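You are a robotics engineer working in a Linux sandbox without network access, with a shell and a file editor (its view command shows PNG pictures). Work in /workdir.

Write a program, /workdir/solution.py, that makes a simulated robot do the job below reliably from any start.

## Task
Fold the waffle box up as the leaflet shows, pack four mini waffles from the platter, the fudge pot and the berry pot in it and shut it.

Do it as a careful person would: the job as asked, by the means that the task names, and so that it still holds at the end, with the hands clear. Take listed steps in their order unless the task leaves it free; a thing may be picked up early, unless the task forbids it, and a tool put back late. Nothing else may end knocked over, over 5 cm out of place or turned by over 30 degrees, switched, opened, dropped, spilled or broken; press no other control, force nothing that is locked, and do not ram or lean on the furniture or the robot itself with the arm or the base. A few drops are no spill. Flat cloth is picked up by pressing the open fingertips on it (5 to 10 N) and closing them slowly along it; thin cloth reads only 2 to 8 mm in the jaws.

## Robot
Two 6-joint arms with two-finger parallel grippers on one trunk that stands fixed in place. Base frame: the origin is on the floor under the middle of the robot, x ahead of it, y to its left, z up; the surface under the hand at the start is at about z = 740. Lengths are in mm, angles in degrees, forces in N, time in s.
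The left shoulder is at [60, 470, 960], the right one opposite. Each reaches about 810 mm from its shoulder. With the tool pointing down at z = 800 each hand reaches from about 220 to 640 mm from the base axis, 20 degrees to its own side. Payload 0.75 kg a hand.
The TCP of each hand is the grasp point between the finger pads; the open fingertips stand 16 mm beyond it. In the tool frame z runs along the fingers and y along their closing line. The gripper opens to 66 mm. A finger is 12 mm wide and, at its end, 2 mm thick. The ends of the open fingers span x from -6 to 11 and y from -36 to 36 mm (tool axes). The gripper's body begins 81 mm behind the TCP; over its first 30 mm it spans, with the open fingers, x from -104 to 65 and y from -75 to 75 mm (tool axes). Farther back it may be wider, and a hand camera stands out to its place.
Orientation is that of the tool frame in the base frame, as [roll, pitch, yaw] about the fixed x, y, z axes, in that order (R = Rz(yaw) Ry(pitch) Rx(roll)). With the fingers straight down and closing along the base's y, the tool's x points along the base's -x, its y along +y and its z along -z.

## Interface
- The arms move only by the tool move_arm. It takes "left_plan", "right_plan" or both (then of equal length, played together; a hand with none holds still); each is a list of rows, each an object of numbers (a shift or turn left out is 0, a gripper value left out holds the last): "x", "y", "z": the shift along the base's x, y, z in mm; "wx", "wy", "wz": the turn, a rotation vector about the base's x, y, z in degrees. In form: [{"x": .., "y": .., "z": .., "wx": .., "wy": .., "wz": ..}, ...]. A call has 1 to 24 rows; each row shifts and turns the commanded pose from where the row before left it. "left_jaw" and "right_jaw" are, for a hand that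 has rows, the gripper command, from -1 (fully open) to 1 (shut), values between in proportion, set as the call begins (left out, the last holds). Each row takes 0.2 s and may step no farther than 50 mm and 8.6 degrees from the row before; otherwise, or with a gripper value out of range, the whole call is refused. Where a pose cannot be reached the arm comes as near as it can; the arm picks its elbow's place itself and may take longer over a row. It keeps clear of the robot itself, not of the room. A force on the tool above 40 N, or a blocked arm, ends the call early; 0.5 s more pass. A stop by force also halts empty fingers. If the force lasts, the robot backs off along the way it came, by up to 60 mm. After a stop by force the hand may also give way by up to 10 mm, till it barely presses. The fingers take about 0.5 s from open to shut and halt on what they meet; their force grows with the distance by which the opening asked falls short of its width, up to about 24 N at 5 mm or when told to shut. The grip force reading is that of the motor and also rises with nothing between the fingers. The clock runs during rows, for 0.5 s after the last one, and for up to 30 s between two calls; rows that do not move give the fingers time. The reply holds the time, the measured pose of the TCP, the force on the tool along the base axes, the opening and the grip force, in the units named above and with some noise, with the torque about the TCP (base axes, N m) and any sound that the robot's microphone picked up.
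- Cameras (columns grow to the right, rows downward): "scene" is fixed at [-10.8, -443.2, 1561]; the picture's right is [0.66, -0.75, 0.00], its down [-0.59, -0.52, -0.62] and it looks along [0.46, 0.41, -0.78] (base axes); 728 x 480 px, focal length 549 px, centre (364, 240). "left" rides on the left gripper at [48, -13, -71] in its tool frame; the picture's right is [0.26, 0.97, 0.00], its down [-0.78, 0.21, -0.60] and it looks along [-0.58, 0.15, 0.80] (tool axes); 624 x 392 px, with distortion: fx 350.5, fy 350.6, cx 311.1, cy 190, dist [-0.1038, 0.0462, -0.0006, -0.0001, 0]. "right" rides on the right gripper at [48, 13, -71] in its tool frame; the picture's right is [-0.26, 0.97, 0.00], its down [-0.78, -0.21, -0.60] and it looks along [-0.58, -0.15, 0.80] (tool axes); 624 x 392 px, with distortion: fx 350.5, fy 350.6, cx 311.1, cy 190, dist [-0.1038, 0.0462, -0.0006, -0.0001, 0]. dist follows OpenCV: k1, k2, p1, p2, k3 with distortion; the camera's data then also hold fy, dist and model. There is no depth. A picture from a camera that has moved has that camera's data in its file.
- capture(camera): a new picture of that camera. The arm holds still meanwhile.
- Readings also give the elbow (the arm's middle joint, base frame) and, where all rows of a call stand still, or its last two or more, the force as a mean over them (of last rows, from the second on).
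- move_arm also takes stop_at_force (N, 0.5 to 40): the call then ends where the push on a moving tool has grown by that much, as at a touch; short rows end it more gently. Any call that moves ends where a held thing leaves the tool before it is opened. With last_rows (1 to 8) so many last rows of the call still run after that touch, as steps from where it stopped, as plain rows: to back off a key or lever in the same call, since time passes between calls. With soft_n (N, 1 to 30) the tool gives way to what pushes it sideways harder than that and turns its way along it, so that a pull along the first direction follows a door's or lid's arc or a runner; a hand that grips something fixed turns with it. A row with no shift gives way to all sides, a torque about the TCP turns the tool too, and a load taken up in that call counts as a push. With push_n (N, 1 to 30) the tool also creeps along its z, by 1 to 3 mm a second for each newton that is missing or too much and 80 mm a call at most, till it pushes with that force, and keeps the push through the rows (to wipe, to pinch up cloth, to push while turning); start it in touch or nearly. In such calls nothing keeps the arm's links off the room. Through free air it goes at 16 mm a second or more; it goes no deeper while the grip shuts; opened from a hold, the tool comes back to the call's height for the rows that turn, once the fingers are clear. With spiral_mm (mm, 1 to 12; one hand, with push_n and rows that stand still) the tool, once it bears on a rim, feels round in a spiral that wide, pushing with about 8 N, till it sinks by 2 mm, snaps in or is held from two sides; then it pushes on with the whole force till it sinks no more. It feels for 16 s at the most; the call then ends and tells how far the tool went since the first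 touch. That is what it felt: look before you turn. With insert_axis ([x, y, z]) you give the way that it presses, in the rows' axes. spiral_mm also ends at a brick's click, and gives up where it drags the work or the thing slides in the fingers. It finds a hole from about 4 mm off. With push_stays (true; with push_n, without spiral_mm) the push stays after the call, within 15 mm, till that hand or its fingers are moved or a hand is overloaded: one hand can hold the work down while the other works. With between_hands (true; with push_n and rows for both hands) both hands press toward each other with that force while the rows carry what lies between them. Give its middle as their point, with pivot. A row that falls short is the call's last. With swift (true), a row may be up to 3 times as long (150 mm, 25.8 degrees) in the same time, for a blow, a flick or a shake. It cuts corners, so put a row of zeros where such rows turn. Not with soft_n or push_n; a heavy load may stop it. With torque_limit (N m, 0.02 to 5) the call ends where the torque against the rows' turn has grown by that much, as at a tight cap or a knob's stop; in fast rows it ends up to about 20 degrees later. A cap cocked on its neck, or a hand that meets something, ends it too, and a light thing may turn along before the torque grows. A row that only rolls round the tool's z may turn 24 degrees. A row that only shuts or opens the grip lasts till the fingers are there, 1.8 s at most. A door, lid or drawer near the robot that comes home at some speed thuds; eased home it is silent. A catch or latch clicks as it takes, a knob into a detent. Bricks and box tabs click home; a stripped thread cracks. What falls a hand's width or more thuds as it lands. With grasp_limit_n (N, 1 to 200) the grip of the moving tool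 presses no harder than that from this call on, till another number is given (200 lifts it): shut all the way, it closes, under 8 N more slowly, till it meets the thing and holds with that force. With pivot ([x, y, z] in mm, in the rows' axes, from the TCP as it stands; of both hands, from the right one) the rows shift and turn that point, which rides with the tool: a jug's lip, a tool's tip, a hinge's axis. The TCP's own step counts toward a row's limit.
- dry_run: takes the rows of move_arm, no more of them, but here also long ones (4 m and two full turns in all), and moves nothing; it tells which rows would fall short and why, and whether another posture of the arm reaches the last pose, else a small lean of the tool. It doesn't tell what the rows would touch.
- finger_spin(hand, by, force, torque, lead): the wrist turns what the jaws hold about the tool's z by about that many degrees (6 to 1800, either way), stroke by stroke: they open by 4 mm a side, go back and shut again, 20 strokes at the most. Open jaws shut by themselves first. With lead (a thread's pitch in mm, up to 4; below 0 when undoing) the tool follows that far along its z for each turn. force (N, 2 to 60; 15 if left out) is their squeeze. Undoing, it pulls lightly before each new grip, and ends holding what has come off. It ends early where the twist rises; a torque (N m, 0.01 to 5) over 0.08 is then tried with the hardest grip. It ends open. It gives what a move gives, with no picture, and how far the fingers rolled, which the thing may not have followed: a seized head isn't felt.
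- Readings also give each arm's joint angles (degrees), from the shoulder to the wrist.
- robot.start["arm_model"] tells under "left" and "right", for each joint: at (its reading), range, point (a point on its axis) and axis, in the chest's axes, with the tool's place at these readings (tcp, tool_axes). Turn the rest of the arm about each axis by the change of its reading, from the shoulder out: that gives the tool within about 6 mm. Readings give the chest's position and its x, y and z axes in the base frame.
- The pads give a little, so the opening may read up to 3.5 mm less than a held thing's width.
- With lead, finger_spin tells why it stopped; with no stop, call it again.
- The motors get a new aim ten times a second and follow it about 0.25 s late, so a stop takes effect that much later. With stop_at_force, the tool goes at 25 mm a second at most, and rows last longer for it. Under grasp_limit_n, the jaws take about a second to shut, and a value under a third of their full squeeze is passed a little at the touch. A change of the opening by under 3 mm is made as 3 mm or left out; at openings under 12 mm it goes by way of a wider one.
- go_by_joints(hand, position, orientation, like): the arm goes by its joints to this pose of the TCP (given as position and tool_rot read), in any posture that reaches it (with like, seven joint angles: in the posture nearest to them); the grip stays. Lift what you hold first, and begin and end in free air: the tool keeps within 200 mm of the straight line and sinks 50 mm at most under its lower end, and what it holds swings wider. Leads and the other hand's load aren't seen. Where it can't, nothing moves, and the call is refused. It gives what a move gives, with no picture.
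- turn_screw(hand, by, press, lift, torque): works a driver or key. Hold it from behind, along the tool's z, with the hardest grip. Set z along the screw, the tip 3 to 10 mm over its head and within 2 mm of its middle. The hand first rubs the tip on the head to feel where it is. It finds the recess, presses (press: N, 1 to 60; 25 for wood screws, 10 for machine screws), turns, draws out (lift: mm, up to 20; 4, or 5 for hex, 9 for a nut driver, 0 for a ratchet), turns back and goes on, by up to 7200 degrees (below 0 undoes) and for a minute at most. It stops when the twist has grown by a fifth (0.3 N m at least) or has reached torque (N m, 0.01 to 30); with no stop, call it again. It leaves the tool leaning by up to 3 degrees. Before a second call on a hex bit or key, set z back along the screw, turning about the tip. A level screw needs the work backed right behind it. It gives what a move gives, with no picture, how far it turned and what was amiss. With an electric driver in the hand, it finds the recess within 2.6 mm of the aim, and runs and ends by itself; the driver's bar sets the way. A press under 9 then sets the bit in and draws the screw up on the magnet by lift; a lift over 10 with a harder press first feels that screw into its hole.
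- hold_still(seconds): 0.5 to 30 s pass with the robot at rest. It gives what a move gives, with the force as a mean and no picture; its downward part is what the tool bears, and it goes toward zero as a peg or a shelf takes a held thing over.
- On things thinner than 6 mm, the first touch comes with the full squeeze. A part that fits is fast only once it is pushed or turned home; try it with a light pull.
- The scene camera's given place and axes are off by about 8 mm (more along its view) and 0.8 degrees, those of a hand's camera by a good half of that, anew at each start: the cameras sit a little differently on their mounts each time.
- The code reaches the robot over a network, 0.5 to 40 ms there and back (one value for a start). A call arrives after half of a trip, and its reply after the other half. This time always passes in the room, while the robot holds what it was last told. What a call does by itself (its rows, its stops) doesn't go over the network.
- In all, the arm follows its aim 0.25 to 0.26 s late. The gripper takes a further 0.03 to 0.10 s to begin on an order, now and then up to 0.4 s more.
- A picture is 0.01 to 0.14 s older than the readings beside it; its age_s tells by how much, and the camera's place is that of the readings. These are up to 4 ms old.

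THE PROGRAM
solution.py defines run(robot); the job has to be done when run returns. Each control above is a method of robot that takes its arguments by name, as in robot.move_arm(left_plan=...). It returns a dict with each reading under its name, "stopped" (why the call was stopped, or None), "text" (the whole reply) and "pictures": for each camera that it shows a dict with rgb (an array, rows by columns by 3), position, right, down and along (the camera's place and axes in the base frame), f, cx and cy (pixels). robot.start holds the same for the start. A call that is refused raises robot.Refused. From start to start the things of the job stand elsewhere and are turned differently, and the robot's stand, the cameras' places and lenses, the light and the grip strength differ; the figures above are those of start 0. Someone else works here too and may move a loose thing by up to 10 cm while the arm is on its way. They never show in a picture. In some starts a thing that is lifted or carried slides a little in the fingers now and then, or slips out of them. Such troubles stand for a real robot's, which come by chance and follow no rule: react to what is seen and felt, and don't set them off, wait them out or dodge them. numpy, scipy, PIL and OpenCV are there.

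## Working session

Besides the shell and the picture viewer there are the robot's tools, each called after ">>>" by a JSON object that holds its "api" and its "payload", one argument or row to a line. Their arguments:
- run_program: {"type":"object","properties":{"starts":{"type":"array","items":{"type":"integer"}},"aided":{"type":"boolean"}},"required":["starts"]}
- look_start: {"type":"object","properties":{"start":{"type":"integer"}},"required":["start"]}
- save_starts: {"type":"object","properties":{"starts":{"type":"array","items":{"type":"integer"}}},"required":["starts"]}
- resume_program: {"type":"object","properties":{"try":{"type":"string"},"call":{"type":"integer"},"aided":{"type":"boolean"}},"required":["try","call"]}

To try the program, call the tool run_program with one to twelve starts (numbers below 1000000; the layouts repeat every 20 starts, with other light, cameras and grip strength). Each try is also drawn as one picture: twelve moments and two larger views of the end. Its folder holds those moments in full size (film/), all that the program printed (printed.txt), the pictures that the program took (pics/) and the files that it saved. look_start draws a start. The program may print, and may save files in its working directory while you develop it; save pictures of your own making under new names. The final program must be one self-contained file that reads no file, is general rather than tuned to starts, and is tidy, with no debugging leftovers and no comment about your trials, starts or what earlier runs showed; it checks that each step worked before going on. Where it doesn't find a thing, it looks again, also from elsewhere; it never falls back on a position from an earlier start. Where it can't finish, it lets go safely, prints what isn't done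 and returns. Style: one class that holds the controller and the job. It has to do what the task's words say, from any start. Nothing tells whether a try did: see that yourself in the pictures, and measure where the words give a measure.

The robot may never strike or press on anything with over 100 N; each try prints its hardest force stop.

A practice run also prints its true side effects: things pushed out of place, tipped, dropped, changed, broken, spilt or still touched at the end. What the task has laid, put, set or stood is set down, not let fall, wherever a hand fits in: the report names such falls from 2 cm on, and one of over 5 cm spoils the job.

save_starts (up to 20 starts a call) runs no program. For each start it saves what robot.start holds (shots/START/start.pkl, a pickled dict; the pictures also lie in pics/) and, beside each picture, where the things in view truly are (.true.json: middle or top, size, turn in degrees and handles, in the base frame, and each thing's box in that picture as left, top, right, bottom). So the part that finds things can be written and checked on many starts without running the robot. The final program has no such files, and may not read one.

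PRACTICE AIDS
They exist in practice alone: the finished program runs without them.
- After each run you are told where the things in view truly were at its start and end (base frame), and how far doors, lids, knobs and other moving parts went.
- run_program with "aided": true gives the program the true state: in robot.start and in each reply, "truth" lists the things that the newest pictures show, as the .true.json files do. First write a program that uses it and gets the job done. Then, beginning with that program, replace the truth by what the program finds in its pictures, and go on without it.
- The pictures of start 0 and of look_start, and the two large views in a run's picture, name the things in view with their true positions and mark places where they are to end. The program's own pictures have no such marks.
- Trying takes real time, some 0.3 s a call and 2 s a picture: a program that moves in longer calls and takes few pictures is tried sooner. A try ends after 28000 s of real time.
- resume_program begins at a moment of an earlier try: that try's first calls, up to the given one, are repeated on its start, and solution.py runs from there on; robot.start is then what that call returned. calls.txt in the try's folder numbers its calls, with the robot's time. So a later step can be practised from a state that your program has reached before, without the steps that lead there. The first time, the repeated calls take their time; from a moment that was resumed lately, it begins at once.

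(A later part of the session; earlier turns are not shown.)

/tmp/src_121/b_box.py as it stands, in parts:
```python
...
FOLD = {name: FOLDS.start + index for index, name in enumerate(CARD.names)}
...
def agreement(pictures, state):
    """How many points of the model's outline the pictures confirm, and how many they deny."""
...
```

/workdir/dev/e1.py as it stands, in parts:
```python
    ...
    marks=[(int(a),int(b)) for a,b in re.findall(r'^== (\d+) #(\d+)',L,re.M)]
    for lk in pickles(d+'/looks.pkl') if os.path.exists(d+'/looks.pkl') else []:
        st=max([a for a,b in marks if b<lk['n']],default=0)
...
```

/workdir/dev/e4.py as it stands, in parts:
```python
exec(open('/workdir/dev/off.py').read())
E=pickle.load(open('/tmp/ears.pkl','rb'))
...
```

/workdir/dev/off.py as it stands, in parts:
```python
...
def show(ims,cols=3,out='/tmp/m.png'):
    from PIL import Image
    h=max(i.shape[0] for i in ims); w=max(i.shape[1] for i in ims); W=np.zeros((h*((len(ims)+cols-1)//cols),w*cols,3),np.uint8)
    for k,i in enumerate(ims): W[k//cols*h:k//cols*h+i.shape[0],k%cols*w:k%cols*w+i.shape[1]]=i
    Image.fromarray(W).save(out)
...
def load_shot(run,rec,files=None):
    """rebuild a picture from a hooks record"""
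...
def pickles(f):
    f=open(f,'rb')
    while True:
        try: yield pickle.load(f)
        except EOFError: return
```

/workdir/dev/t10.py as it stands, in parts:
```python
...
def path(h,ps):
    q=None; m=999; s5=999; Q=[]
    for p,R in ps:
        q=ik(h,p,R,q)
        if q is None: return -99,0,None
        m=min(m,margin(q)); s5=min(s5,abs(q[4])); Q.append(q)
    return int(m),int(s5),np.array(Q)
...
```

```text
truly, at the end (base frame, mm): waffle box middle [365.0, -30.0, 741.0], turned 4.0 degrees; waffle box inside top [365.0, -28.0, 743.0], turned 4.0 degrees; platter middle [477.0, -275.0, 744.0], turned -98.0 degrees; waffle box wall top middle [371.0, -123.0, 793.0], turned to 87.8 degrees (shut 90.0, open 0.0); waffle box front wall middle [371.0, -126.0, 767.0], turned to 89.4 degrees (shut 90.0, open 0.0); waffle box inner wall middle [371.0, -119.0, 768.0], turned to 91.4 degrees (shut 90.0, open 0.0); waffle box lid flap middle [370.0, -115.0, 765.0], turned to 85.3 degrees (shut 90.0, open 0.0); waffle box back wall middle [358.0, 68.0, 767.0], turned to 87.6 degrees (shut 90.0, open 0.0); waffle box lid middle [364.0, -22.0, 789.0], turned to 94.4 degrees (shut 90.0, open 0.0); waffle box left side middle [274.0, -36.0, 767.0], turned to 90.4 degrees (shut 90.0, open 0.0); waffle box left lid wing middle [277.0, -31.0, 769.0], turned to 89.1 degrees (shut 90.0, open 0.0)
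truly, parts that move: waffle box left front ear turns from 90 (shut) to 0 (open) degrees: -0 at the start, -17.8 to 147.1 on the way, 89.6 at the end; waffle box left side turns from 90 (shut) to 0 (open) degrees: 0 at the start, 0 to 143.9 on the way, 90.4 at the end; waffle box front wall turns from 90 (shut) to 0 (open) degrees: -0 at the start, -0.2 to 90.7 on the way, 89.4 at the end; waffle box wall top turns from 90 (shut) to 0 (open) degrees: -0 at the start, -0 to 98.4 on the way, 87.8 at the end; waffle box left back ear turns from 90 (shut) to 0 (open) degrees: 0 at the start, -18.1 to 146.7 on the way, 90 at the end; waffle box inner wall turns from 90 (shut) to 0 (open) degrees: 0 at the start, -1.4 to 110 on the way, 91.4 at the end; waffle box back wall turns from 90 (shut) to 0 (open) degrees: -0 at the start, -0.8 to 90.5 on the way, 87.6 at the end; waffle box left lid wing turns from 90 (shut) to 0 (open) degrees: 0 at the start, 0 to 149.8 on the way, 89.1 at the end
While trying to pack a waffle: the waffle is no longer where it was.
The box is folded, packed and shut.

start 1004: the program ran to its end; ended at 1595 s after 883 calls; force stops 0; side effects: none; picture: runs/121_start1004/film.png
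truly, at the start (base frame, mm): waffle box middle [448.0, 82.0, 741.0], turned -8.0 degrees; mini waffle middle [487.0, -230.0, 758.0], turned -98.0 degrees; waffle box inside top [448.0, 83.0, 743.0], turned -8.0 degrees; mini waffle middle [393.0, -305.0, 758.0], turned -99.0 degrees; mini waffle middle [401.0, -221.0, 758.0], turned -94.0 degrees; mini waffle middle [479.0, -313.0, 758.0], turned -93.0 degrees; fudge pot middle [573.0, -238.0, 764.0], turned -87.0 degrees; berry pot middle [564.0, -322.0, 764.0], turned -107.0 degrees; waffle box left front ear middle [314.0, -22.0, 741.0], turned to -0.0 degrees (shut 90.0, open 0.0); waffle box front wall middle [430.0, -39.0, 741.0], turned to -0.0 degrees (shut 90.0, open 0.0); waffle box wall top middle [426.0, -68.0, 741.0], turned to -0.0 degrees (shut 90.0, open 0.0); waffle box left side middle [332.0, 99.0, 741.0], turned to 0.0 degrees (shut 90.0, open 0.0); waffle box inner wall middle [421.0, -96.0, 741.0], turned to 0.0 degrees (shut 90.0, open 0.0); waffle box right front ear middle [546.0, -57.0, 741.0], turned to -0.0 degrees (shut 90.0, open 0.0); platter middle [482.0, -271.0, 744.0], turned -96.0 degrees; waffle box right side middle [564.0, 64.0, 741.0], turned to 0.0 degrees (shut 90.0, open 0.0)
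truly, at the end (base frame, mm): waffle box middle [368.0, -30.0, 741.0], turned 3.0 degrees; platter middle [482.0, -271.0, 744.0], turned -96.0 degrees; waffle box wall top middle [374.0, -123.0, 793.0], turned to 84.5 degrees (shut 90.0, open 0.0); waffle box front wall middle [374.0, -126.0, 767.0], turned to 89.5 degrees (shut 90.0, open 0.0); waffle box inner wall middle [373.0, -119.0, 768.0], turned to 94.6 degrees (shut 90.0, open 0.0); waffle box back wall middle [362.0, 68.0, 767.0], turned to 87.5 degrees (shut 90.0, open 0.0); waffle box lid middle [368.0, -22.0, 792.0], turned to 92.6 degrees (shut 90.0, open 0.0); waffle box left side middle [277.0, -35.0, 767.0], turned to 90.1 degrees (shut 90.0, open 0.0); waffle box left lid wing middle [281.0, -31.0, 772.0], turned to 89.3 degrees (shut 90.0, open 0.0)
truly, parts that move: waffle box left front ear turns from 90 (shut) to 0 (open) degrees: -0 at the start, -18.8 to 147.2 on the way, 89.6 at the end; waffle box front wall turns from 90 (shut) to 0 (open) degrees: -0 at the start, -0.2 to 90.4 on the way, 89.5 at the end; waffle box wall top turns from 90 (shut) to 0 (open) degrees: -0 at the start, -0 to 97.7 on the way, 84.5 at the end; waffle box left side turns from 90 (shut) to 0 (open) degrees: 0 at the start, 0 to 144.3 on the way, 90.1 at the end; waffle box inner wall turns from 90 (shut) to 0 (open) degrees: 0 at the start, -1.3 to 108.7 on the way, 94.6 at the end; waffle box right front ear turns from 90 (shut) to 0 (open) degrees: -0 at the start, -20.4 to 145.7 on the way, 89.6 at the end; waffle box right side turns from 90 (shut) to 0 (open) degrees: 0 at the start, 0 to 144.9 on the way, 89.5 at the end; waffle box left lid wing turns from 90 (shut) to 0 (open) degrees: 0 at the start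, -1.5 to 150.4 on the way, 89.3 at the end
The box is folded, packed and shut.

start 1005: the program ran to its end; ended at 1631 s after 901 calls; force stops 0; side effects: none; picture: runs/121_start1005/film.png
truly, at the start (base frame, mm): waffle box middle [456.0, 29.0, 741.0], turned -1.0 degrees; mini waffle middle [456.0, -351.0, 758.0], turned -71.0 degrees; waffle box inside top [457.0, 31.0, 743.0], turned -1.0 degrees; mini waffle middle [433.0, -270.0, 758.0], turned -76.0 degrees; mini waffle middle [373.0, -375.0, 758.0], turned -77.0 degrees; mini waffle middle [350.0, -294.0, 758.0], turned -72.0 degrees; fudge pot middle [516.0, -247.0, 764.0], turned -65.0 degrees; berry pot middle [539.0, -327.0, 764.0], turned -85.0 degrees; platter middle [443.0, -311.0, 744.0], turned -74.0 degrees; waffle box left side middle [339.0, 31.0, 741.0], turned to 0.0 degrees (shut 90.0, open 0.0); waffle box left front ear middle [337.0, -91.0, 741.0], turned to -0.0 degrees (shut 90.0, open 0.0); waffle box left back ear middle [342.0, 153.0, 741.0], turned to 0.0 degrees (shut 90.0, open 0.0); waffle box inner wall middle [453.0, -150.0, 741.0], turned to 0.0 degrees (shut 90.0, open 0.0); waffle box front wall middle [454.0, -93.0, 741.0], turned to -0.0 degrees (shut 90.0, open 0.0); waffle box back wall middle [459.0, 151.0, 741.0], turned to -0.0 degrees (shut 90.0, open 0.0); waffle box wall top middle [454.0, -122.0, 741.0], turned to -0.0 degrees (shut 90.0, open 0.0)
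truly, at the end (base frame, mm): waffle box middle [372.0, -33.0, 741.0], turned 4.0 degrees; platter middle [443.0, -311.0, 744.0], turned -74.0 degrees; waffle box wall top middle [379.0, -126.0, 793.0], turned to 87.0 degrees (shut 90.0, open 0.0); waffle box front wall middle [379.0, -130.0, 767.0], turned to 89.4 degrees (shut 90.0, open 0.0); waffle box inner wall middle [378.0, -123.0, 768.0], turned to 92.1 degrees (shut 90.0, open 0.0); waffle box lid flap middle [378.0, -118.0, 770.0], turned to 86.9 degrees (shut 90.0, open 0.0); waffle box back wall middle [365.0, 64.0, 767.0], turned to 87.5 degrees (shut 90.0, open 0.0); waffle box lid middle [371.0, -26.0, 792.0], turned to 92.8 degrees (shut 90.0, open 0.0); waffle box left side middle [281.0, -40.0, 767.0], turned to 90.0 degrees (shut 90.0, open 0.0); waffle box left lid wing middle [285.0, -36.0, 772.0], turned to 89.6 degrees (shut 90.0, open 0.0); waffle box right lid wing middle [459.0, -23.0, 772.0], turned to 88.6 degrees (shut 90.0, open 0.0)
truly, parts that move: waffle box left side turns from 90 (shut) to 0 (open) degrees: 0 at the start, 0 to 144.3 on the way, 90 at the end; waffle box left front ear turns from 90 (shut) to 0 (open) degrees: -0 at the start, -18.8 to 146.2 on the way, 89.6 at the end; waffle box left back ear turns from 90 (shut) to 0 (open) degrees: 0 at the start, -19.1 to 146.8 on the way, 90.1 at the end; waffle box inner wall turns from 90 (shut) to 0 (open) degrees: 0 at the start, -1.3 to 102.7 on the way, 92.1 at the end; waffle box front wall turns from 90 (shut) to 0 (open) degrees: -0 at the start, -0.2 to 90.7 on the way, 89.4 at the end; waffle box back wall turns from 90 (shut) to 0 (open) degrees: -0 at the start, -0.9 to 90.5 on the way, 87.5 at the end;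 waffle box wall top turns from 90 (shut) to 0 (open) degrees: -0 at the start, -0 to 98.4 on the way, 87 at the end; waffle box left lid wing turns from 90 (shut) to 0 (open) degrees: 0 at the start, -1.3 to 150.9 on the way, 89.6 at the end
While trying to pack a pot: the pot is no longer where it was.
The box is folded, packed and shut.

start 1006: the program ran to its end; ended at 1549 s after 879 calls; force stops 0; side effects: none; picture: runs/121_start1006/film.png
truly, at the start (base frame, mm): waffle box middle [442.0, 42.0, 741.0], turned -23.0 degrees; mini waffle middle [461.0, -344.0, 758.0], turned -81.0 degrees; waffle box inside top [443.0, 44.0, 743.0], turned -23.0 degrees; mini waffle middle [376.0, -353.0, 758.0], turned -87.0 degrees; mini waffle middle [452.0, -260.0, 758.0], turned -86.0 degrees; mini waffle middle [366.0, -270.0, 758.0], turned -82.0 degrees; fudge pot middle [537.0, -251.0, 764.0], turned -75.0 degrees; berry pot middle [547.0, -334.0, 764.0], turned -95.0 degrees; waffle box left front ear middle [287.0, -25.0, 741.0], turned to -0.0 degrees (shut 90.0, open 0.0); waffle box left side middle [334.0, 88.0, 741.0], turned to 0.0 degrees (shut 90.0, open 0.0); waffle box front wall middle [394.0, -70.0, 741.0], turned to -0.0 degrees (shut 90.0, open 0.0); waffle box wall top middle [383.0, -97.0, 741.0], turned to -0.0 degrees (shut 90.0, open 0.0); waffle box inner wall middle [372.0, -123.0, 741.0], turned to 0.0 degrees (shut 90.0, open 0.0); platter middle [456.0, -302.0, 744.0], turned -84.0 degrees; waffle box right front ear middle [502.0, -116.0, 741.0], turned to -0.0 degrees (shut 90.0, open 0.0); waffle box left back ear middle [381.0, 200.0, 741.0], turned to 0.0 degrees (shut 90.0, open 0.0)
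truly, at the end (base frame, mm): waffle box middle [372.0, -28.0, 741.0], turned 3.0 degrees; platter middle [456.0, -302.0, 744.0], turned -84.0 degrees; waffle box wall top middle [376.0, -122.0, 793.0], turned to 87.1 degrees (shut 90.0, open 0.0); waffle box front wall middle [376.0, -125.0, 767.0], turned to 89.4 degrees (shut 90.0, open 0.0); waffle box inner wall middle [376.0, -118.0, 768.0], turned to 92.0 degrees (shut 90.0, open 0.0); waffle box lid flap middle [376.0, -114.0, 772.0], turned to 87.2 degrees (shut 90.0, open 0.0); waffle box back wall middle [367.0, 69.0, 767.0], turned to 87.5 degrees (shut 90.0, open 0.0); waffle box lid middle [371.0, -21.0, 793.0], turned to 92.4 degrees (shut 90.0, open 0.0); waffle box left side middle [280.0, -33.0, 767.0], turned to 90.5 degrees (shut 90.0, open 0.0); waffle box left lid wing middle [284.0, -29.0, 772.0], turned to 89.2 degrees (shut 90.0, open 0.0); waffle box right lid wing middle [458.0, -21.0, 772.0], turned to 89.8 degrees (shut 90.0, open 0.0)
truly, parts that move: waffle box left front ear turns from 90 (shut) to 0 (open) degrees: -0 at the start, -17.8 to 146.9 on the way, 89.6 at the end; waffle box left side turns from 90 (shut) to 0 (open) degrees: 0 at the start, 0 to 144 on the way, 90.5 at the end; waffle box front wall turns from 90 (shut) to 0 (open) degrees: -0 at the start, -0.2 to 90.7 on the way, 89.4 at the end; waffle box wall top turns from 90 (shut) to 0 (open) degrees: -0 at the start, -0 to 98 on the way, 87.1 at the end; waffle box inner wall turns from 90 (shut) to 0 (open) degrees: 0 at the start, -1.3 to 109.1 on the way, 92 at the end; waffle box right front ear turns from 90 (shut) to 0 (open) degrees: -0 at the start, -19.4 to 146.9 on the way, 89.6 at the end; waffle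 box left back ear turns from 90 (shut) to 0 (open) degrees: 0 at the start, -18.2 to 146.1 on the way, 90 at the end; waffle box left lid wing turns from 90 (shut) to 0 (open) degrees: 0 at the start, -2.5 to 150 on the way, 89.2 at the end
The box is folded, packed and shut.

start 1007: the program ran to its end; ended at 1683 s after 934 calls; force stops 0; side effects: none; picture: runs/121_start1007/film.png
truly, at the start (base frame, mm): waffle box middle [439.0, 25.0, 741.0], turned 20.0 degrees; mini waffle middle [343.0, -276.0, 758.0], turned -80.0 degrees; waffle box inside top [439.0, 27.0, 743.0], turned 20.0 degrees; mini waffle middle [355.0, -359.0, 758.0], turned -85.0 degrees; mini waffle middle [440.0, -347.0, 758.0], turned -79.0 degrees; mini waffle middle [428.0, -264.0, 758.0], turned -84.0 degrees; fudge pot middle [513.0, -252.0, 764.0], turned -73.0 degrees; berry pot middle [525.0, -335.0, 764.0], turned -93.0 degrees; waffle box left side middle [329.0, -15.0, 741.0], turned to 0.0 degrees (shut 90.0, open 0.0); waffle box left back ear middle [287.0, 99.0, 741.0], turned to 0.0 degrees (shut 90.0, open 0.0); waffle box left front ear middle [372.0, -130.0, 741.0], turned to -0.0 degrees (shut 90.0, open 0.0); waffle box back wall middle [397.0, 140.0, 741.0], turned to -0.0 degrees (shut 90.0, open 0.0); waffle box front wall middle [482.0, -89.0, 741.0], turned to -0.0 degrees (shut 90.0, open 0.0); waffle box wall top middle [492.0, -116.0, 741.0], turned to -0.0 degrees (shut 90.0, open 0.0); waffle box inner wall middle [502.0, -143.0, 741.0], turned to 0.0 degrees (shut 90.0, open 0.0); waffle box left lid wing middle [254.0, 216.0, 741.0], turned to 0.0 degrees (shut 90.0, open 0.0)
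truly, at the end (base frame, mm): waffle box middle [361.0, -35.0, 741.0], turned 3.0 degrees; platter middle [433.0, -306.0, 744.0], turned -82.0 degrees; waffle box wall top middle [366.0, -128.0, 793.0], turned to 87.9 degrees (shut 90.0, open 0.0); waffle box front wall middle [366.0, -131.0, 767.0], turned to 89.4 degrees (shut 90.0, open 0.0); waffle box inner wall middle [366.0, -124.0, 768.0], turned to 91.4 degrees (shut 90.0, open 0.0); waffle box lid flap middle [366.0, -120.0, 769.0], turned to 86.6 degrees (shut 90.0, open 0.0); waffle box back wall middle [355.0, 63.0, 767.0], turned to 87.5 degrees (shut 90.0, open 0.0); waffle box lid middle [360.0, -28.0, 791.0], turned to 93.1 degrees (shut 90.0, open 0.0); waffle box left side middle [269.0, -40.0, 767.0], turned to 89.5 degrees (shut 90.0, open 0.0); waffle box left lid wing middle [273.0, -36.0, 771.0], turned to 89.3 degrees (shut 90.0, open 0.0); waffle box right side middle [452.0, -29.0, 767.0], turned to 89.4 degrees (shut 90.0, open 0.0)
truly, parts that move: waffle box left side turns from 90 (shut) to 0 (open) degrees: 0 at the start, 0 to 144.2 on the way, 89.5 at the end; waffle box left back ear turns from 90 (shut) to 0 (open) degrees: 0 at the start, -18.7 to 147.2 on the way, 90.1 at the end; waffle box left front ear turns from 90 (shut) to 0 (open) degrees: -0 at the start, -18.4 to 147 on the way, 89.6 at the end; waffle box back wall turns from 90 (shut) to 0 (open) degrees: -0 at the start, -1.3 to 90.5 on the way, 87.5 at the end; waffle box front wall turns from 90 (shut) to 0 (open) degrees: -0 at the start, -0.2 to 90.7 on the way, 89.4 at the end; waffle box wall top turns from 90 (shut) to 0 (open) degrees: -0 at the start, -0 to 98.4 on the way, 87.9 at the end; waffle box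 inner wall turns from 90 (shut) to 0 (open) degrees: 0 at the start, -1.3 to 109.6 on the way, 91.4 at the end; waffle box left lid wing turns from 90 (shut) to 0 (open) degrees: 0 at the start, -0.8 to 150.3 on the way, 89.3 at the end
While trying to shut the box: the lid does not stay down.
While trying to shut the box: the lid does not stay down.
While trying to shut the box: the lid does not stay down.
The box is folded, packed and shut.

start 1008: the program ran to its end; ended at 1576 s after 860 calls; force stops 0; side effects: none; picture: runs/121_start1008/film.png
truly, at the start (base frame, mm): waffle box middle [460.0, 90.0, 741.0], turned -9.0 degrees; mini waffle middle [465.0, -321.0, 758.0], turned -88.0 degrees; waffle box inside top [460.0, 91.0, 743.0], turned -9.0 degrees; mini waffle middle [381.0, -235.0, 758.0], turned -89.0 degrees; mini waffle middle [379.0, -319.0, 758.0], turned -94.0 degrees; mini waffle middle [467.0, -237.0, 758.0], turned -93.0 degrees; fudge pot middle [553.0, -238.0, 764.0], turned -82.0 degrees; berry pot middle [551.0, -322.0, 764.0], turned -102.0 degrees; waffle box left front ear middle [325.0, -13.0, 741.0], turned to -0.0 degrees (shut 90.0, open 0.0); waffle box left side middle [344.0, 108.0, 741.0], turned to 0.0 degrees (shut 90.0, open 0.0); waffle box front wall middle [441.0, -31.0, 741.0], turned to -0.0 degrees (shut 90.0, open 0.0); waffle box wall top middle [436.0, -60.0, 741.0], turned to -0.0 degrees (shut 90.0, open 0.0); waffle box inner wall middle [432.0, -88.0, 741.0], turned to 0.0 degrees (shut 90.0, open 0.0); waffle box left back ear middle [363.0, 228.0, 741.0], turned to 0.0 degrees (shut 90.0, open 0.0); waffle box right front ear middle [556.0, -49.0, 741.0], turned to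 -0.0 degrees (shut 90.0, open 0.0); platter middle [465.0, -279.0, 744.0], turned -91.0 degrees
truly, at the end (base frame, mm): waffle box middle [365.0, -29.0, 741.0], turned 3.0 degrees; platter middle [465.0, -279.0, 744.0], turned -91.0 degrees; waffle box wall top middle [369.0, -123.0, 793.0], turned to 85.2 degrees (shut 90.0, open 0.0); waffle box front wall middle [369.0, -126.0, 767.0], turned to 89.5 degrees (shut 90.0, open 0.0); waffle box inner wall middle [369.0, -119.0, 768.0], turned to 93.9 degrees (shut 90.0, open 0.0); waffle box back wall middle [360.0, 68.0, 767.0], turned to 87.6 degrees (shut 90.0, open 0.0); waffle box lid middle [364.0, -22.0, 791.0], turned to 93.3 degrees (shut 90.0, open 0.0); waffle box left side middle [273.0, -34.0, 767.0], turned to 90.1 degrees (shut 90.0, open 0.0); waffle box left lid wing middle [277.0, -29.0, 771.0], turned to 89.0 degrees (shut 90.0, open 0.0)
truly, parts that move: waffle box left front ear turns from 90 (shut) to 0 (open) degrees: -0 at the start, -19.3 to 146.2 on the way, 89.6 at the end; waffle box left side turns from 90 (shut) to 0 (open) degrees: 0 at the start, 0 to 144.5 on the way, 90.1 at the end; waffle box front wall turns from 90 (shut) to 0 (open) degrees: -0 at the start, -0.2 to 90.6 on the way, 89.5 at the end; waffle box wall top turns from 90 (shut) to 0 (open) degrees: -0 at the start, -0 to 98.3 on the way, 85.2 at the end; waffle box inner wall turns from 90 (shut) to 0 (open) degrees: 0 at the start, -1 to 110.8 on the way, 93.9 at the end; waffle box left back ear turns from 90 (shut) to 0 (open) degrees: 0 at the start, -19.6 to 147 on the way, 90 at the end; waffle box right front ear turns from 90 (shut) to 0 (open) degrees: -0 at the start, -18.4 to 147.2 on the way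, 89.6 at the end; waffle box left lid wing turns from 90 (shut) to 0 (open) degrees: 0 at the start, -3 to 149.8 on the way, 89 at the end
The box is folded, packed and shut.

start 1009: the program ran to its end; ended at 1601 s after 876 calls; force stops 0; side effects: none; picture: runs/121_start1009/film.png
truly, at the start (base frame, mm): waffle box middle [380.0, 55.0, 741.0], turned -30.0 degrees; mini waffle middle [431.0, -255.0, 758.0], turned -86.0 degrees; waffle box inside top [381.0, 57.0, 743.0], turned -30.0 degrees; mini waffle middle [345.0, -264.0, 758.0], turned -82.0 degrees; mini waffle middle [354.0, -348.0, 758.0], turned -87.0 degrees; mini waffle middle [439.0, -339.0, 758.0], turned -81.0 degrees; fudge pot middle [516.0, -246.0, 764.0], turned -75.0 degrees; berry pot middle [525.0, -330.0, 764.0], turned -95.0 degrees; waffle box front wall middle [319.0, -51.0, 741.0], turned to -0.0 degrees (shut 90.0, open 0.0); waffle box left front ear middle [218.0, 7.0, 741.0], turned to -0.0 degrees (shut 90.0, open 0.0); waffle box wall top middle [305.0, -76.0, 741.0], turned to -0.0 degrees (shut 90.0, open 0.0); waffle box inner wall middle [291.0, -100.0, 741.0], turned to 0.0 degrees (shut 90.0, open 0.0); waffle box left side middle [279.0, 114.0, 741.0], turned to 0.0 degrees (shut 90.0, open 0.0); waffle box right front ear middle [420.0, -109.0, 741.0], turned to -0.0 degrees (shut 90.0, open 0.0); waffle box right side middle [482.0, -3.0, 741.0], turned to 0.0 degrees (shut 90.0, open 0.0); platter middle [434.0, -297.0, 744.0], turned -84.0 degrees
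truly, at the end (base frame, mm): waffle box middle [369.0, -28.0, 741.0], turned 4.0 degrees; platter middle [434.0, -297.0, 744.0], turned -84.0 degrees; waffle box wall top middle [375.0, -122.0, 793.0], turned to 87.2 degrees (shut 90.0, open 0.0); waffle box front wall middle [376.0, -125.0, 767.0], turned to 89.5 degrees (shut 90.0, open 0.0); waffle box inner wall middle [375.0, -118.0, 768.0], turned to 92.0 degrees (shut 90.0, open 0.0); waffle box lid flap middle [375.0, -113.0, 771.0], turned to 87.1 degrees (shut 90.0, open 0.0); waffle box back wall middle [362.0, 69.0, 767.0], turned to 87.5 degrees (shut 90.0, open 0.0); waffle box lid middle [368.0, -21.0, 792.0], turned to 92.5 degrees (shut 90.0, open 0.0); waffle box left side middle [278.0, -35.0, 767.0], turned to 90.9 degrees (shut 90.0, open 0.0); waffle box left lid wing middle [282.0, -31.0, 772.0], turned to 89.3 degrees (shut 90.0, open 0.0)
truly, parts that move: waffle box front wall turns from 90 (shut) to 0 (open) degrees: -0 at the start, -0.2 to 90.7 on the way, 89.5 at the end; waffle box left front ear turns from 90 (shut) to 0 (open) degrees: -0 at the start, -19.2 to 146.8 on the way, 89.6 at the end; waffle box wall top turns from 90 (shut) to 0 (open) degrees: -0 at the start, -0 to 98.5 on the way, 87.2 at the end; waffle box inner wall turns from 90 (shut) to 0 (open) degrees: 0 at the start, -1.3 to 104.3 on the way, 92 at the end; waffle box left side turns from 90 (shut) to 0 (open) degrees: 0 at the start, 0 to 144.5 on the way, 90.9 at the end; waffle box right front ear turns from 90 (shut) to 0 (open) degrees: -0 at the start, -19.1 to 146.4 on the way, 89.6 at the end; waffle box right side turns from 90 (shut) to 0 (open) degrees: 0 at the start, 0 to 144.4 on the way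, 89.8 at the end; waffle box left lid wing turns from 90 (shut) to 0 (open) degrees: 0 at the start, -1.3 to 150.4 on the way, 89.3 at the end
The box is folded, packed and shut.

start 1010: the program ran to its end; ended at 1588 s after 882 calls; force stops 0; side effects: none; picture: runs/121_start1010/film.png
truly, at the start (base frame, mm): waffle box middle [459.0, 1.0, 741.0], turned 1.0 degrees; mini waffle middle [436.0, -268.0, 758.0], turned -99.0 degrees; waffle box inside top [459.0, 2.0, 743.0], turned 1.0 degrees; mini waffle middle [340.0, -340.0, 758.0], turned -100.0 degrees; mini waffle middle [351.0, -257.0, 758.0], turned -95.0 degrees; mini waffle middle [425.0, -351.0, 758.0], turned -94.0 degrees; fudge pot middle [521.0, -279.0, 764.0], turned -88.0 degrees; berry pot middle [511.0, -362.0, 764.0], turned -108.0 degrees; waffle box left side middle [342.0, -2.0, 741.0], turned to 0.0 degrees (shut 90.0, open 0.0); waffle box left front ear middle [345.0, -124.0, 741.0], turned to -0.0 degrees (shut 90.0, open 0.0); waffle box left back ear middle [340.0, 120.0, 741.0], turned to 0.0 degrees (shut 90.0, open 0.0); waffle box front wall middle [462.0, -122.0, 741.0], turned to -0.0 degrees (shut 90.0, open 0.0); platter middle [430.0, -309.0, 744.0], turned -97.0 degrees; waffle box wall top middle [463.0, -151.0, 741.0], turned to -0.0 degrees (shut 90.0, open 0.0); waffle box inner wall middle [463.0, -179.0, 741.0], turned to 0.0 degrees (shut 90.0, open 0.0); waffle box back wall middle [457.0, 123.0, 741.0], turned to -0.0 degrees (shut 90.0, open 0.0)
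truly, at the end (base frame, mm): waffle box middle [375.0, -27.0, 741.0], turned 3.0 degrees; platter middle [430.0, -309.0, 744.0], turned -97.0 degrees; waffle box wall top middle [379.0, -121.0, 793.0], turned to 86.5 degrees (shut 90.0, open 0.0); waffle box front wall middle [380.0, -124.0, 767.0], turned to 89.5 degrees (shut 90.0, open 0.0); waffle box inner wall middle [379.0, -117.0, 768.0], turned to 92.6 degrees (shut 90.0, open 0.0); waffle box lid flap middle [379.0, -113.0, 769.0], turned to 86.6 degrees (shut 90.0, open 0.0); waffle box back wall middle [370.0, 70.0, 767.0], turned to 87.6 degrees (shut 90.0, open 0.0); waffle box lid middle [375.0, -20.0, 791.0], turned to 93.1 degrees (shut 90.0, open 0.0); waffle box left side middle [284.0, -32.0, 767.0], turned to 90.5 degrees (shut 90.0, open 0.0); waffle box left lid wing middle [288.0, -28.0, 771.0], turned to 89.5 degrees (shut 90.0, open 0.0); waffle box right lid wing middle [462.0, -19.0, 771.0], turned to 89.1 degrees (shut 90.0, open 0.0); waffle box right side middle [466.0, -23.0, 767.0], turned to 89.7 degrees (shut 90.0, open 0.0)
truly, parts that move: waffle box left side turns from 90 (shut) to 0 (open) degrees: 0 at the start, 0 to 144.5 on the way, 90.5 at the end; waffle box left front ear turns from 90 (shut) to 0 (open) degrees: -0 at the start, -19.1 to 146.9 on the way, 89.6 at the end; waffle box left back ear turns from 90 (shut) to 0 (open) degrees: 0 at the start, -19.5 to 146.2 on the way, 90 at the end; waffle box front wall turns from 90 (shut) to 0 (open) degrees: -0 at the start, -0.2 to 90.6 on the way, 89.5 at the end; waffle box wall top turns from 90 (shut) to 0 (open) degrees: -0 at the start, -0 to 97.7 on the way, 86.5 at the end; waffle box inner wall turns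 from 90 (shut) to 0 (open) degrees: 0 at the start, -1.3 to 108.7 on the way, 92.6 at the end; waffle box back wall turns from 90 (shut) to 0 (open) degrees: -0 at the start, -0.8 to 90.5 on the way, 87.6 at the end; waffle box lid flap turns from 90 (shut) to 0 (open) degrees: 0 at the start, -26.2 to 110 on the way, 86.6 at the end
While trying to pack a waffle: the waffle is no longer where it was.
The box is folded, packed and shut.

start 1011: the program ran to its end; ended at 1552 s after 863 calls; force stops 0; side effects: none; picture: runs/121_start1011/film.png
truly, at the start (base frame, mm): waffle box middle [412.0, 48.0, 741.0], turned -7.0 degrees; mini waffle middle [353.0, -316.0, 758.0], turned -101.0 degrees; waffle box inside top [412.0, 50.0, 743.0], turned -7.0 degrees; mini waffle middle [449.0, -245.0, 758.0], turned -100.0 degrees; mini waffle middle [438.0, -328.0, 758.0], turned -95.0 degrees; mini waffle middle [364.0, -233.0, 758.0], turned -96.0 degrees; fudge pot middle [535.0, -256.0, 764.0], turned -89.0 degrees; berry pot middle [523.0, -339.0, 764.0], turned -109.0 degrees; waffle box left front ear middle [280.0, -58.0, 741.0], turned to -0.0 degrees (shut 90.0, open 0.0); waffle box left side middle [296.0, 63.0, 741.0], turned to 0.0 degrees (shut 90.0, open 0.0); waffle box front wall middle [396.0, -73.0, 741.0], turned to -0.0 degrees (shut 90.0, open 0.0); waffle box wall top middle [393.0, -102.0, 741.0], turned to -0.0 degrees (shut 90.0, open 0.0); waffle box inner wall middle [389.0, -130.0, 741.0], turned to 0.0 degrees (shut 90.0, open 0.0); platter middle [443.0, -286.0, 744.0], turned -98.0 degrees; waffle box left back ear middle [311.0, 184.0, 741.0], turned to 0.0 degrees (shut 90.0, open 0.0); waffle box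 back wall middle [428.0, 170.0, 741.0], turned to -0.0 degrees (shut 90.0, open 0.0)
truly, at the end (base frame, mm): waffle box middle [368.0, -28.0, 741.0], turned 4.0 degrees; platter middle [443.0, -286.0, 744.0], turned -98.0 degrees; waffle box wall top middle [374.0, -121.0, 793.0], turned to 87.7 degrees (shut 90.0, open 0.0); waffle box front wall middle [374.0, -125.0, 767.0], turned to 89.4 degrees (shut 90.0, open 0.0); waffle box inner wall middle [374.0, -118.0, 768.0], turned to 91.5 degrees (shut 90.0, open 0.0); waffle box back wall middle [362.0, 69.0, 767.0], turned to 87.6 degrees (shut 90.0, open 0.0); waffle box lid middle [367.0, -21.0, 791.0], turned to 93.3 degrees (shut 90.0, open 0.0); waffle box left side middle [277.0, -34.0, 767.0], turned to 90.1 degrees (shut 90.0, open 0.0); waffle box left lid wing middle [281.0, -30.0, 771.0], turned to 89.2 degrees (shut 90.0, open 0.0)
truly, parts that move: waffle box left front ear turns from 90 (shut) to 0 (open) degrees: -0 at the start, -17.1 to 146.5 on the way, 89.6 at the end; waffle box left side turns from 90 (shut) to 0 (open) degrees: 0 at the start, 0 to 143.7 on the way, 90.1 at the end; waffle box front wall turns from 90 (shut) to 0 (open) degrees: -0 at the start, -0.2 to 90.6 on the way, 89.4 at the end; waffle box wall top turns from 90 (shut) to 0 (open) degrees: -0 at the start, -0 to 98.3 on the way, 87.7 at the end; waffle box inner wall turns from 90 (shut) to 0 (open) degrees: 0 at the start, -1.2 to 102.1 on the way, 91.5 at the end; waffle box left back ear turns from 90 (shut) to 0 (open) degrees: 0 at the start, -17.5 to 146.2 on the way, 90 at the end; waffle box back wall turns from 90 (shut) to 0 (open) degrees: -0 at the start, -1.2 to 90.5 on the way, 87.6 at the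 end; waffle box left lid wing turns from 90 (shut) to 0 (open) degrees: 0 at the start, -2.7 to 150.1 on the way, 89.2 at the end
The box is folded, packed and shut.
```

```bash
cd /workdir; ls runs/121_start1001/pics | tail -30 | tr '\n' ' '; tail -45 runs/121_start1001/calls.txt | tr '\n' ';'
```

```text
921_scene.json 921_scene.png 922_left.json 922_left.png 924_scene.json 924_scene.png 925_right.json 925_right.png 933_scene.json 933_scene.png 934_left.json 934_left.png 935_right.json 935_right.png 946_scene.json 946_scene.png 947_left.json 947_left.png 948_right.json 948_right.png 950_scene.json 950_scene.png 951_right.json 951_right.png 959_scene.json 959_scene.png 960_left.json 960_left.png 961_right.json 961_right.png 888 1589.9 s move_arm;889 1591.0 s move_arm;890 1621.5 s hold_still;891 1622.5 s move_arm;892 1623.6 s move_arm;893 1625.4 s move_arm;894 1625.4 s capture;895 1625.5 s capture;896 1625.5 s capture;897 1626.7 s move_arm;898 1628.0 s move_arm;899 1630.0 s move_arm;900 1630.7 s move_arm;901 1632.5 s move_arm;902 1633.4 s move_arm;903 1634.7 s move_arm;904 1636.7 s move_arm;905 1637.4 s move_arm;906 1638.8 s move_arm;907 1638.8 s capture;908 1638.8 s capture;909 1638.9 s capture;910 1642.4 s move_arm;911 1642.4 s capture;912 1642.5 s capture;913 1643.7 s move_arm;914 1645.3 s move_arm;915 1646.4 s move_arm;916 1676.9 s hold_still;917 1677.9 s move_arm;918 1679.0 s move_arm;919 1680.8 s move_arm;920 1680.8 s capture;921 1680.9 s capture;922 1680.9 s capture;923 1682.2 s move_arm;924 1683.5 s move_arm;925 1685.7 s move_arm;926 1686.4 s move_arm;927 1688.2 s move_arm;928 1689.1 s move_arm;929 1690.4 s move_arm;930 1692.4 s move_arm;931 1693.1 s move_arm;932 1694.5 s move_arm;
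```

View /workdir/runs/121_start1001/film.png

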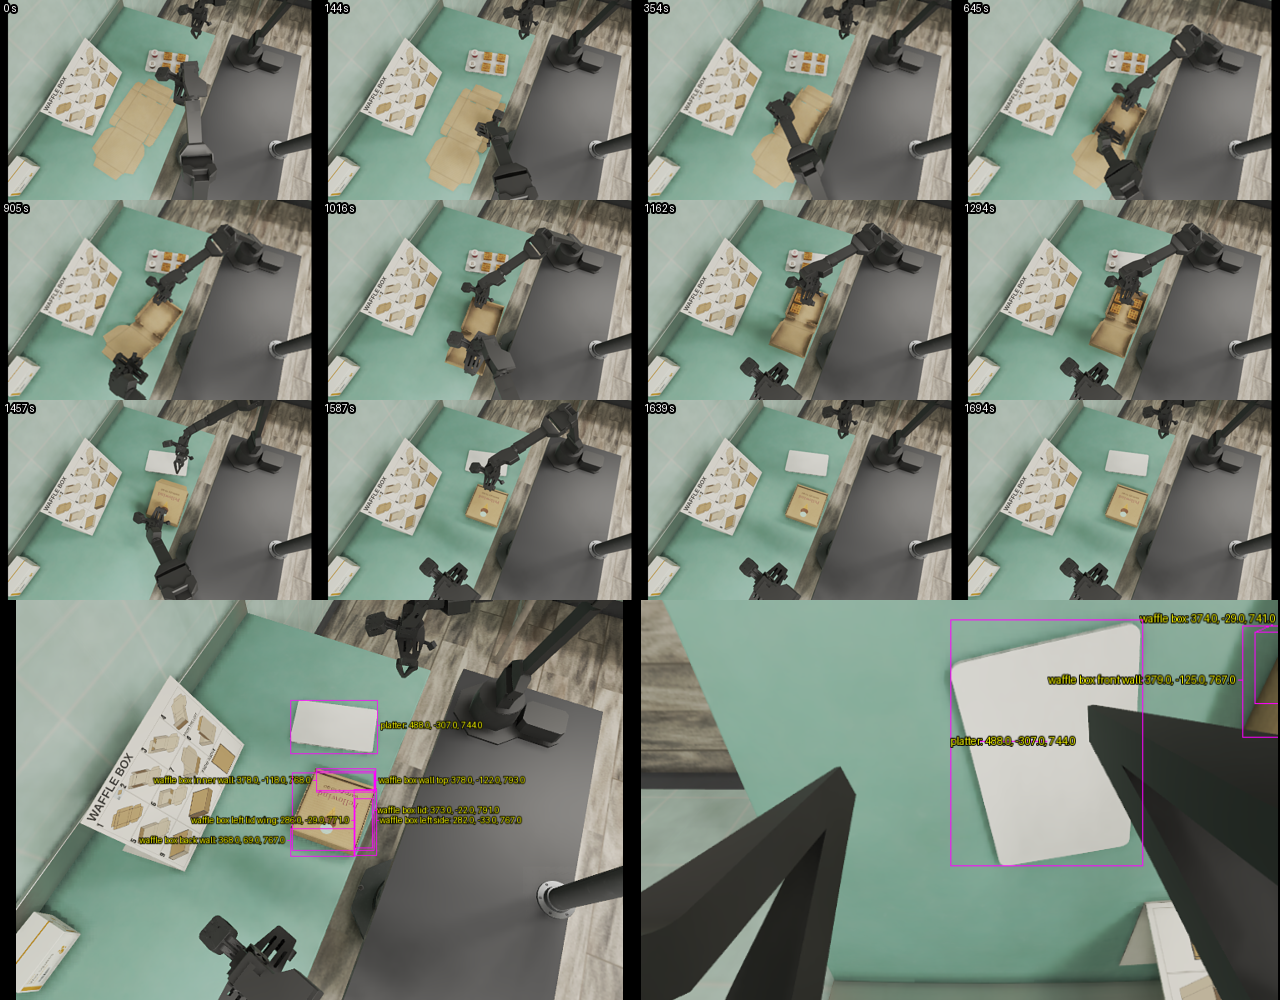

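```bash
cd /workdir && cat > dev/l1.py <<'EOF'
exec(open('/workdir/dev/off.py').read())
import os
out=[]
for d in sorted(glob.glob('/workdir/runs/11[139]_start*')+glob.glob('/workdir/runs/10[0-3]_start*')+glob.glob('/workdir/runs/099_start*')):
    run=d.split('/')[-1]
    for lk in pickles(d+'/looks.pkl') if os.path.exists(d+'/looks.pkl') else []:
        if lk['scans']!={"lid": (40, 96)}: continue
        try: P=[load_shot(run,rec) for rec in lk['shots']]
        except Exception as e: print(run,repr(e)[:50]); continue
        for p in P: del p.truth
        T={k:v.get('now') for k,v in lk['truth'].items()}
        out.append((run,lk['n'],P,lk['before'],lk['state'],T))
        st=lk['state']; sc=[]
        for a in (94,91,88,85,82,79,76,70,64):
            s=st.copy(); s[FOLD['lid']]=a; sc.append([np.subtract(*agreement([p],s)) for p in P])
        sc=np.array(sc); sc-=sc[1]
        print(run,lk['n'],'true',T.get('back wall'),T.get('lid'),'fit %.0f %.0f'%(st[FOLD['back wall']],st[FOLD['lid']]),*[p.name[0]+':'+','.join('%.0f'%v for v in sc[:,i]) for i,p in enumerate(P)])
pickle.dump(out,open('/tmp/lids.pkl','wb'))
EOF
python3 dev/l1.py; python3 - <<'EOF'
exec(open('/workdir/dev/off.py').read())
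show([np.array(Image.open(f'/workdir/runs/121_start1001/pics/{n}.png').convert('RGB')) for n in ('959_scene','960_left','961_right','951_right')],2)
EOF
```

```text
099_start10 713 true 50.7 55.8 fit 91 62 s:0,0,0,-27,-63,-69,-74,-74,-75 l:0,0,0,-17,-17,-18,-16,-3,-2 r:-6,0,1,3,3,4,3,5,5
099_start11 702 true 50.5 55.0 fit 91 62 s:1,0,4,-5,-6,4,5,-45,-69 l:0,0,-8,-22,-16,-6,-1,2,5 r:-2,0,1,-1,4,5,2,-6,-7
099_start11 784 true 82.0 60.2 fit 82 61 s:11,0,5,21,22,23,25,43,92 l:1,0,2,4,12,20,23,32,47 r:0,0,0,0,0,0,0,0,0
099_start11 836 true 82.0 60.2 fit 82 61 s:14,0,-1,22,22,27,32,51,93 l:2,0,9,14,17,19,21,29,42 r:0,0,0,0,0,0,0,0,0
099_start14 691 true 87.5 92.5 fit 86 91 s:0,0,9,7,-2,-11,-19,-2,-10 l:-4,0,-9,-25,-24,-28,-29,-49,-47 r:0,0,4,5,1,-4,-8,-9,-7
099_start3 716 true 50.8 55.9 fit 91 61 s:30,0,-3,-9,-9,-9,-6,-6,-18 l:0,0,-29,-22,-20,-13,-5,2,5 r:-1,0,1,-0,5,5,2,-4,-6
099_start6 760 true 50.5 54.8 fit 91 61 s:5,0,-29,-34,-31,-27,-30,-41,-52 l:0,0,0,-21,-19,-17,-9,1,3 r:-5,0,-0,-0,-0,-0,-0,1,0
099_start8 880 true 50.7 55.6 fit 90 63 s:0,0,-1,-39,-47,-46,-43,-46,-49 l:0,0,-20,-20,-14,-10,-8,-1,-1 r:-2,0,1,0,0,0,2,1,-2
099_start8 928 true 50.7 55.8 fit 89 64 s:31,0,-5,-8,-22,-28,-32,-38,-40 l:0,0,-20,-17,-9,-7,-3,4,6 r:-1,0,2,15,12,8,4,2,6
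101_start10 736 true 87.5 92.6 fit 88 90 s:0,0,0,5,12,31,8,-58,-71 l:0,0,-26,-27,-30,-36,-39,-40,-51 r:0,0,-0,5,6,1,-4,-6,-9
102_start10 790 true 87.5 92.5 fit 88 89 s:0,0,0,7,11,29,-5,-68,-77 l:-1,0,-31,-22,-31,-36,-41,-44,-54 r:-0,0,0,1,5,5,0,-4,-5
103_start0 734 true 87.6 94.3 fit 89 89 s:-0,0,18,-9,-38,-51,-61,-74,-83 l:0,0,-1,-10,-24,-31,-36,-39,-49 r:0,0,-0,3,-1,-4,-4,-6,-8
103_start12 705 true 87.6 93.4 fit 87 89 s:0,0,3,10,5,-2,-7,6,-3 l:-1,0,-1,-16,-20,-22,-28,-45,-45 r:0,0,2,-2,-8,-6,-7,-9,-2
103_start13 710 true 87.6 93.3 fit 91 80 s:0,0,0,8,21,51,-41,-84,-99 l:0,0,1,-18,-29,-27,-27,-39,-47 r:0,0,0,0,1,1,1,-2,-3
103_start13 734 true 87.6 93.3 fit 97 78 s:0,0,0,0,0,46,51,-17,-53 l:0,0,0,0,0,0,0,0,0 r:12,0,0,0,1,1,1,2,1
103_start18 811 true 87.5 92.5 fit 87 93 s:0,0,0,5,8,1,1,-2,9 l:-6,0,-11,-20,-28,-27,-30,-51,-50 r:0,0,1,3,3,5,1,0,-2
103_start2 740 true 87.6 93.3 fit 86 92 s:0,0,9,6,2,3,1,16,7 l:-9,0,-16,-30,-38,-33,-35,-53,-53 r:-0,0,-0,-9,-12,-9,-11,-12,-3
103_start21 733 true 87.5 92.5 fit 89 90 s:0,0,0,6,12,33,-36,-69,-80 l:0,0,-12,-22,-25,-31,-28,-46,-44 r:0,0,0,2,0,-2,-4,-5,-2
103_start24 749 true 87.5 92.4 fit 87 90 s:0,0,4,-1,-3,-14,-17,-21,-8 l:-1,0,-1,-18,-26,-24,-25,-45,-42 r:1,0,2,7,4,-2,-4,-5,-9
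103_start35 718 true 87.5 92.5 fit 88 90 s:0,0,0,4,17,4,-1,15,-48 l:0,0,-4,-9,-14,-22,-24,-39,-41 r:1,0,-0,2,2,-2,-3,-6,-7
103_start5 741 true 87.5 92.5 fit 87 92 s:-3,0,15,5,-13,-5,-12,-25,-32 l:1,0,-9,-17,-26,-31,-27,-48,-45 r:0,0,1,5,2,-2,-5,-6,-4
113_start115 853 true 87.5 92.5 fit 89 87 s:0,0,0,21,11,1,-10,-8,-51 l:0,0,1,-9,-14,-19,-22,-35,-39 r:0,0,-0,1,2,2,0,-2,-5
119_start113 851 true 87.6 94.3 fit 86 93 s:1,0,8,-1,-7,-20,-27,-30,-20 l:2,0,-20,-29,-24,-27,-32,-48,-45 r:-1,0,-1,-4,-7,-4,-5,-8,-0
119_start114 867 true 87.5 92.8 fit 86 93 s:0,0,10,7,-0,-7,-11,4,-6 l:-6,0,-12,-25,-32,-29,-30,-52,-50 r:0,0,-5,-11,-14,-8,-10,-9,0
119_start119 881 true 87.5 92.6 fit 86 90 s:-32,0,17,5,-7,-22,-31,-47,-58 l:-6,0,-8,-22,-28,-33,-30,-49,-49 r:0,0,1,2,-1,-4,-4,-3,-2
119_start120 836 true 87.6 94.1 fit 89 89 s:0,0,5,22,9,30,-47,-89,-107 l:0,0,3,-15,-26,-33,-37,-45,-49 r:0,0,-0,2,3,2,-3,-5,-6
119_start124 854 true 87.5 92.6 fit 89 87 s:0,0,3,5,-2,-13,-24,-36,-24 l:0,0,4,2,-12,-19,-26,-23,-37 r:0,0,-0,2,-0,-5,-6,-8,-8
119_start125 847 true 87.6 94.4 fit 87 91 s:-5,0,10,0,7,-11,-20,-33,-45 l:-4,0,-6,-25,-30,-35,-39,-52,-49 r:0,0,2,5,3,-1,-2,-5,-2
119_start126 874 true 87.6 93.1 fit 89 90 s:0,0,0,7,12,4,-6,-9,-73 l:0,0,3,-7,-19,-25,-30,-54,-43 r:0,0,-0,-0,3,2,-1,-5,-7
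119_start127 872 true 87.5 92.5 fit 85 90 s:-29,0,19,9,0,-12,-23,-39,-52 l:-2,0,-13,-22,-29,-29,-29,-47,-47 r:-1,0,5,-2,-8,-11,-12,-15,-11
119_start128 920 true 87.6 94.2 fit 85 90 s:-0,0,4,19,18,14,7,-2,-11 l:-3,0,-4,-16,-27,-23,-24,-44,-43 r:-0,0,1,-12,-13,-15,-15,-18,-8
119_start129 854 true 87.6 93.5 fit 88 89 s:0,0,11,14,2,-4,-18,-69,-103 l:0,0,-1,-10,-23,-30,-28,-28,-44 r:1,0,0,2,2,-0,-1,-4,-6
```

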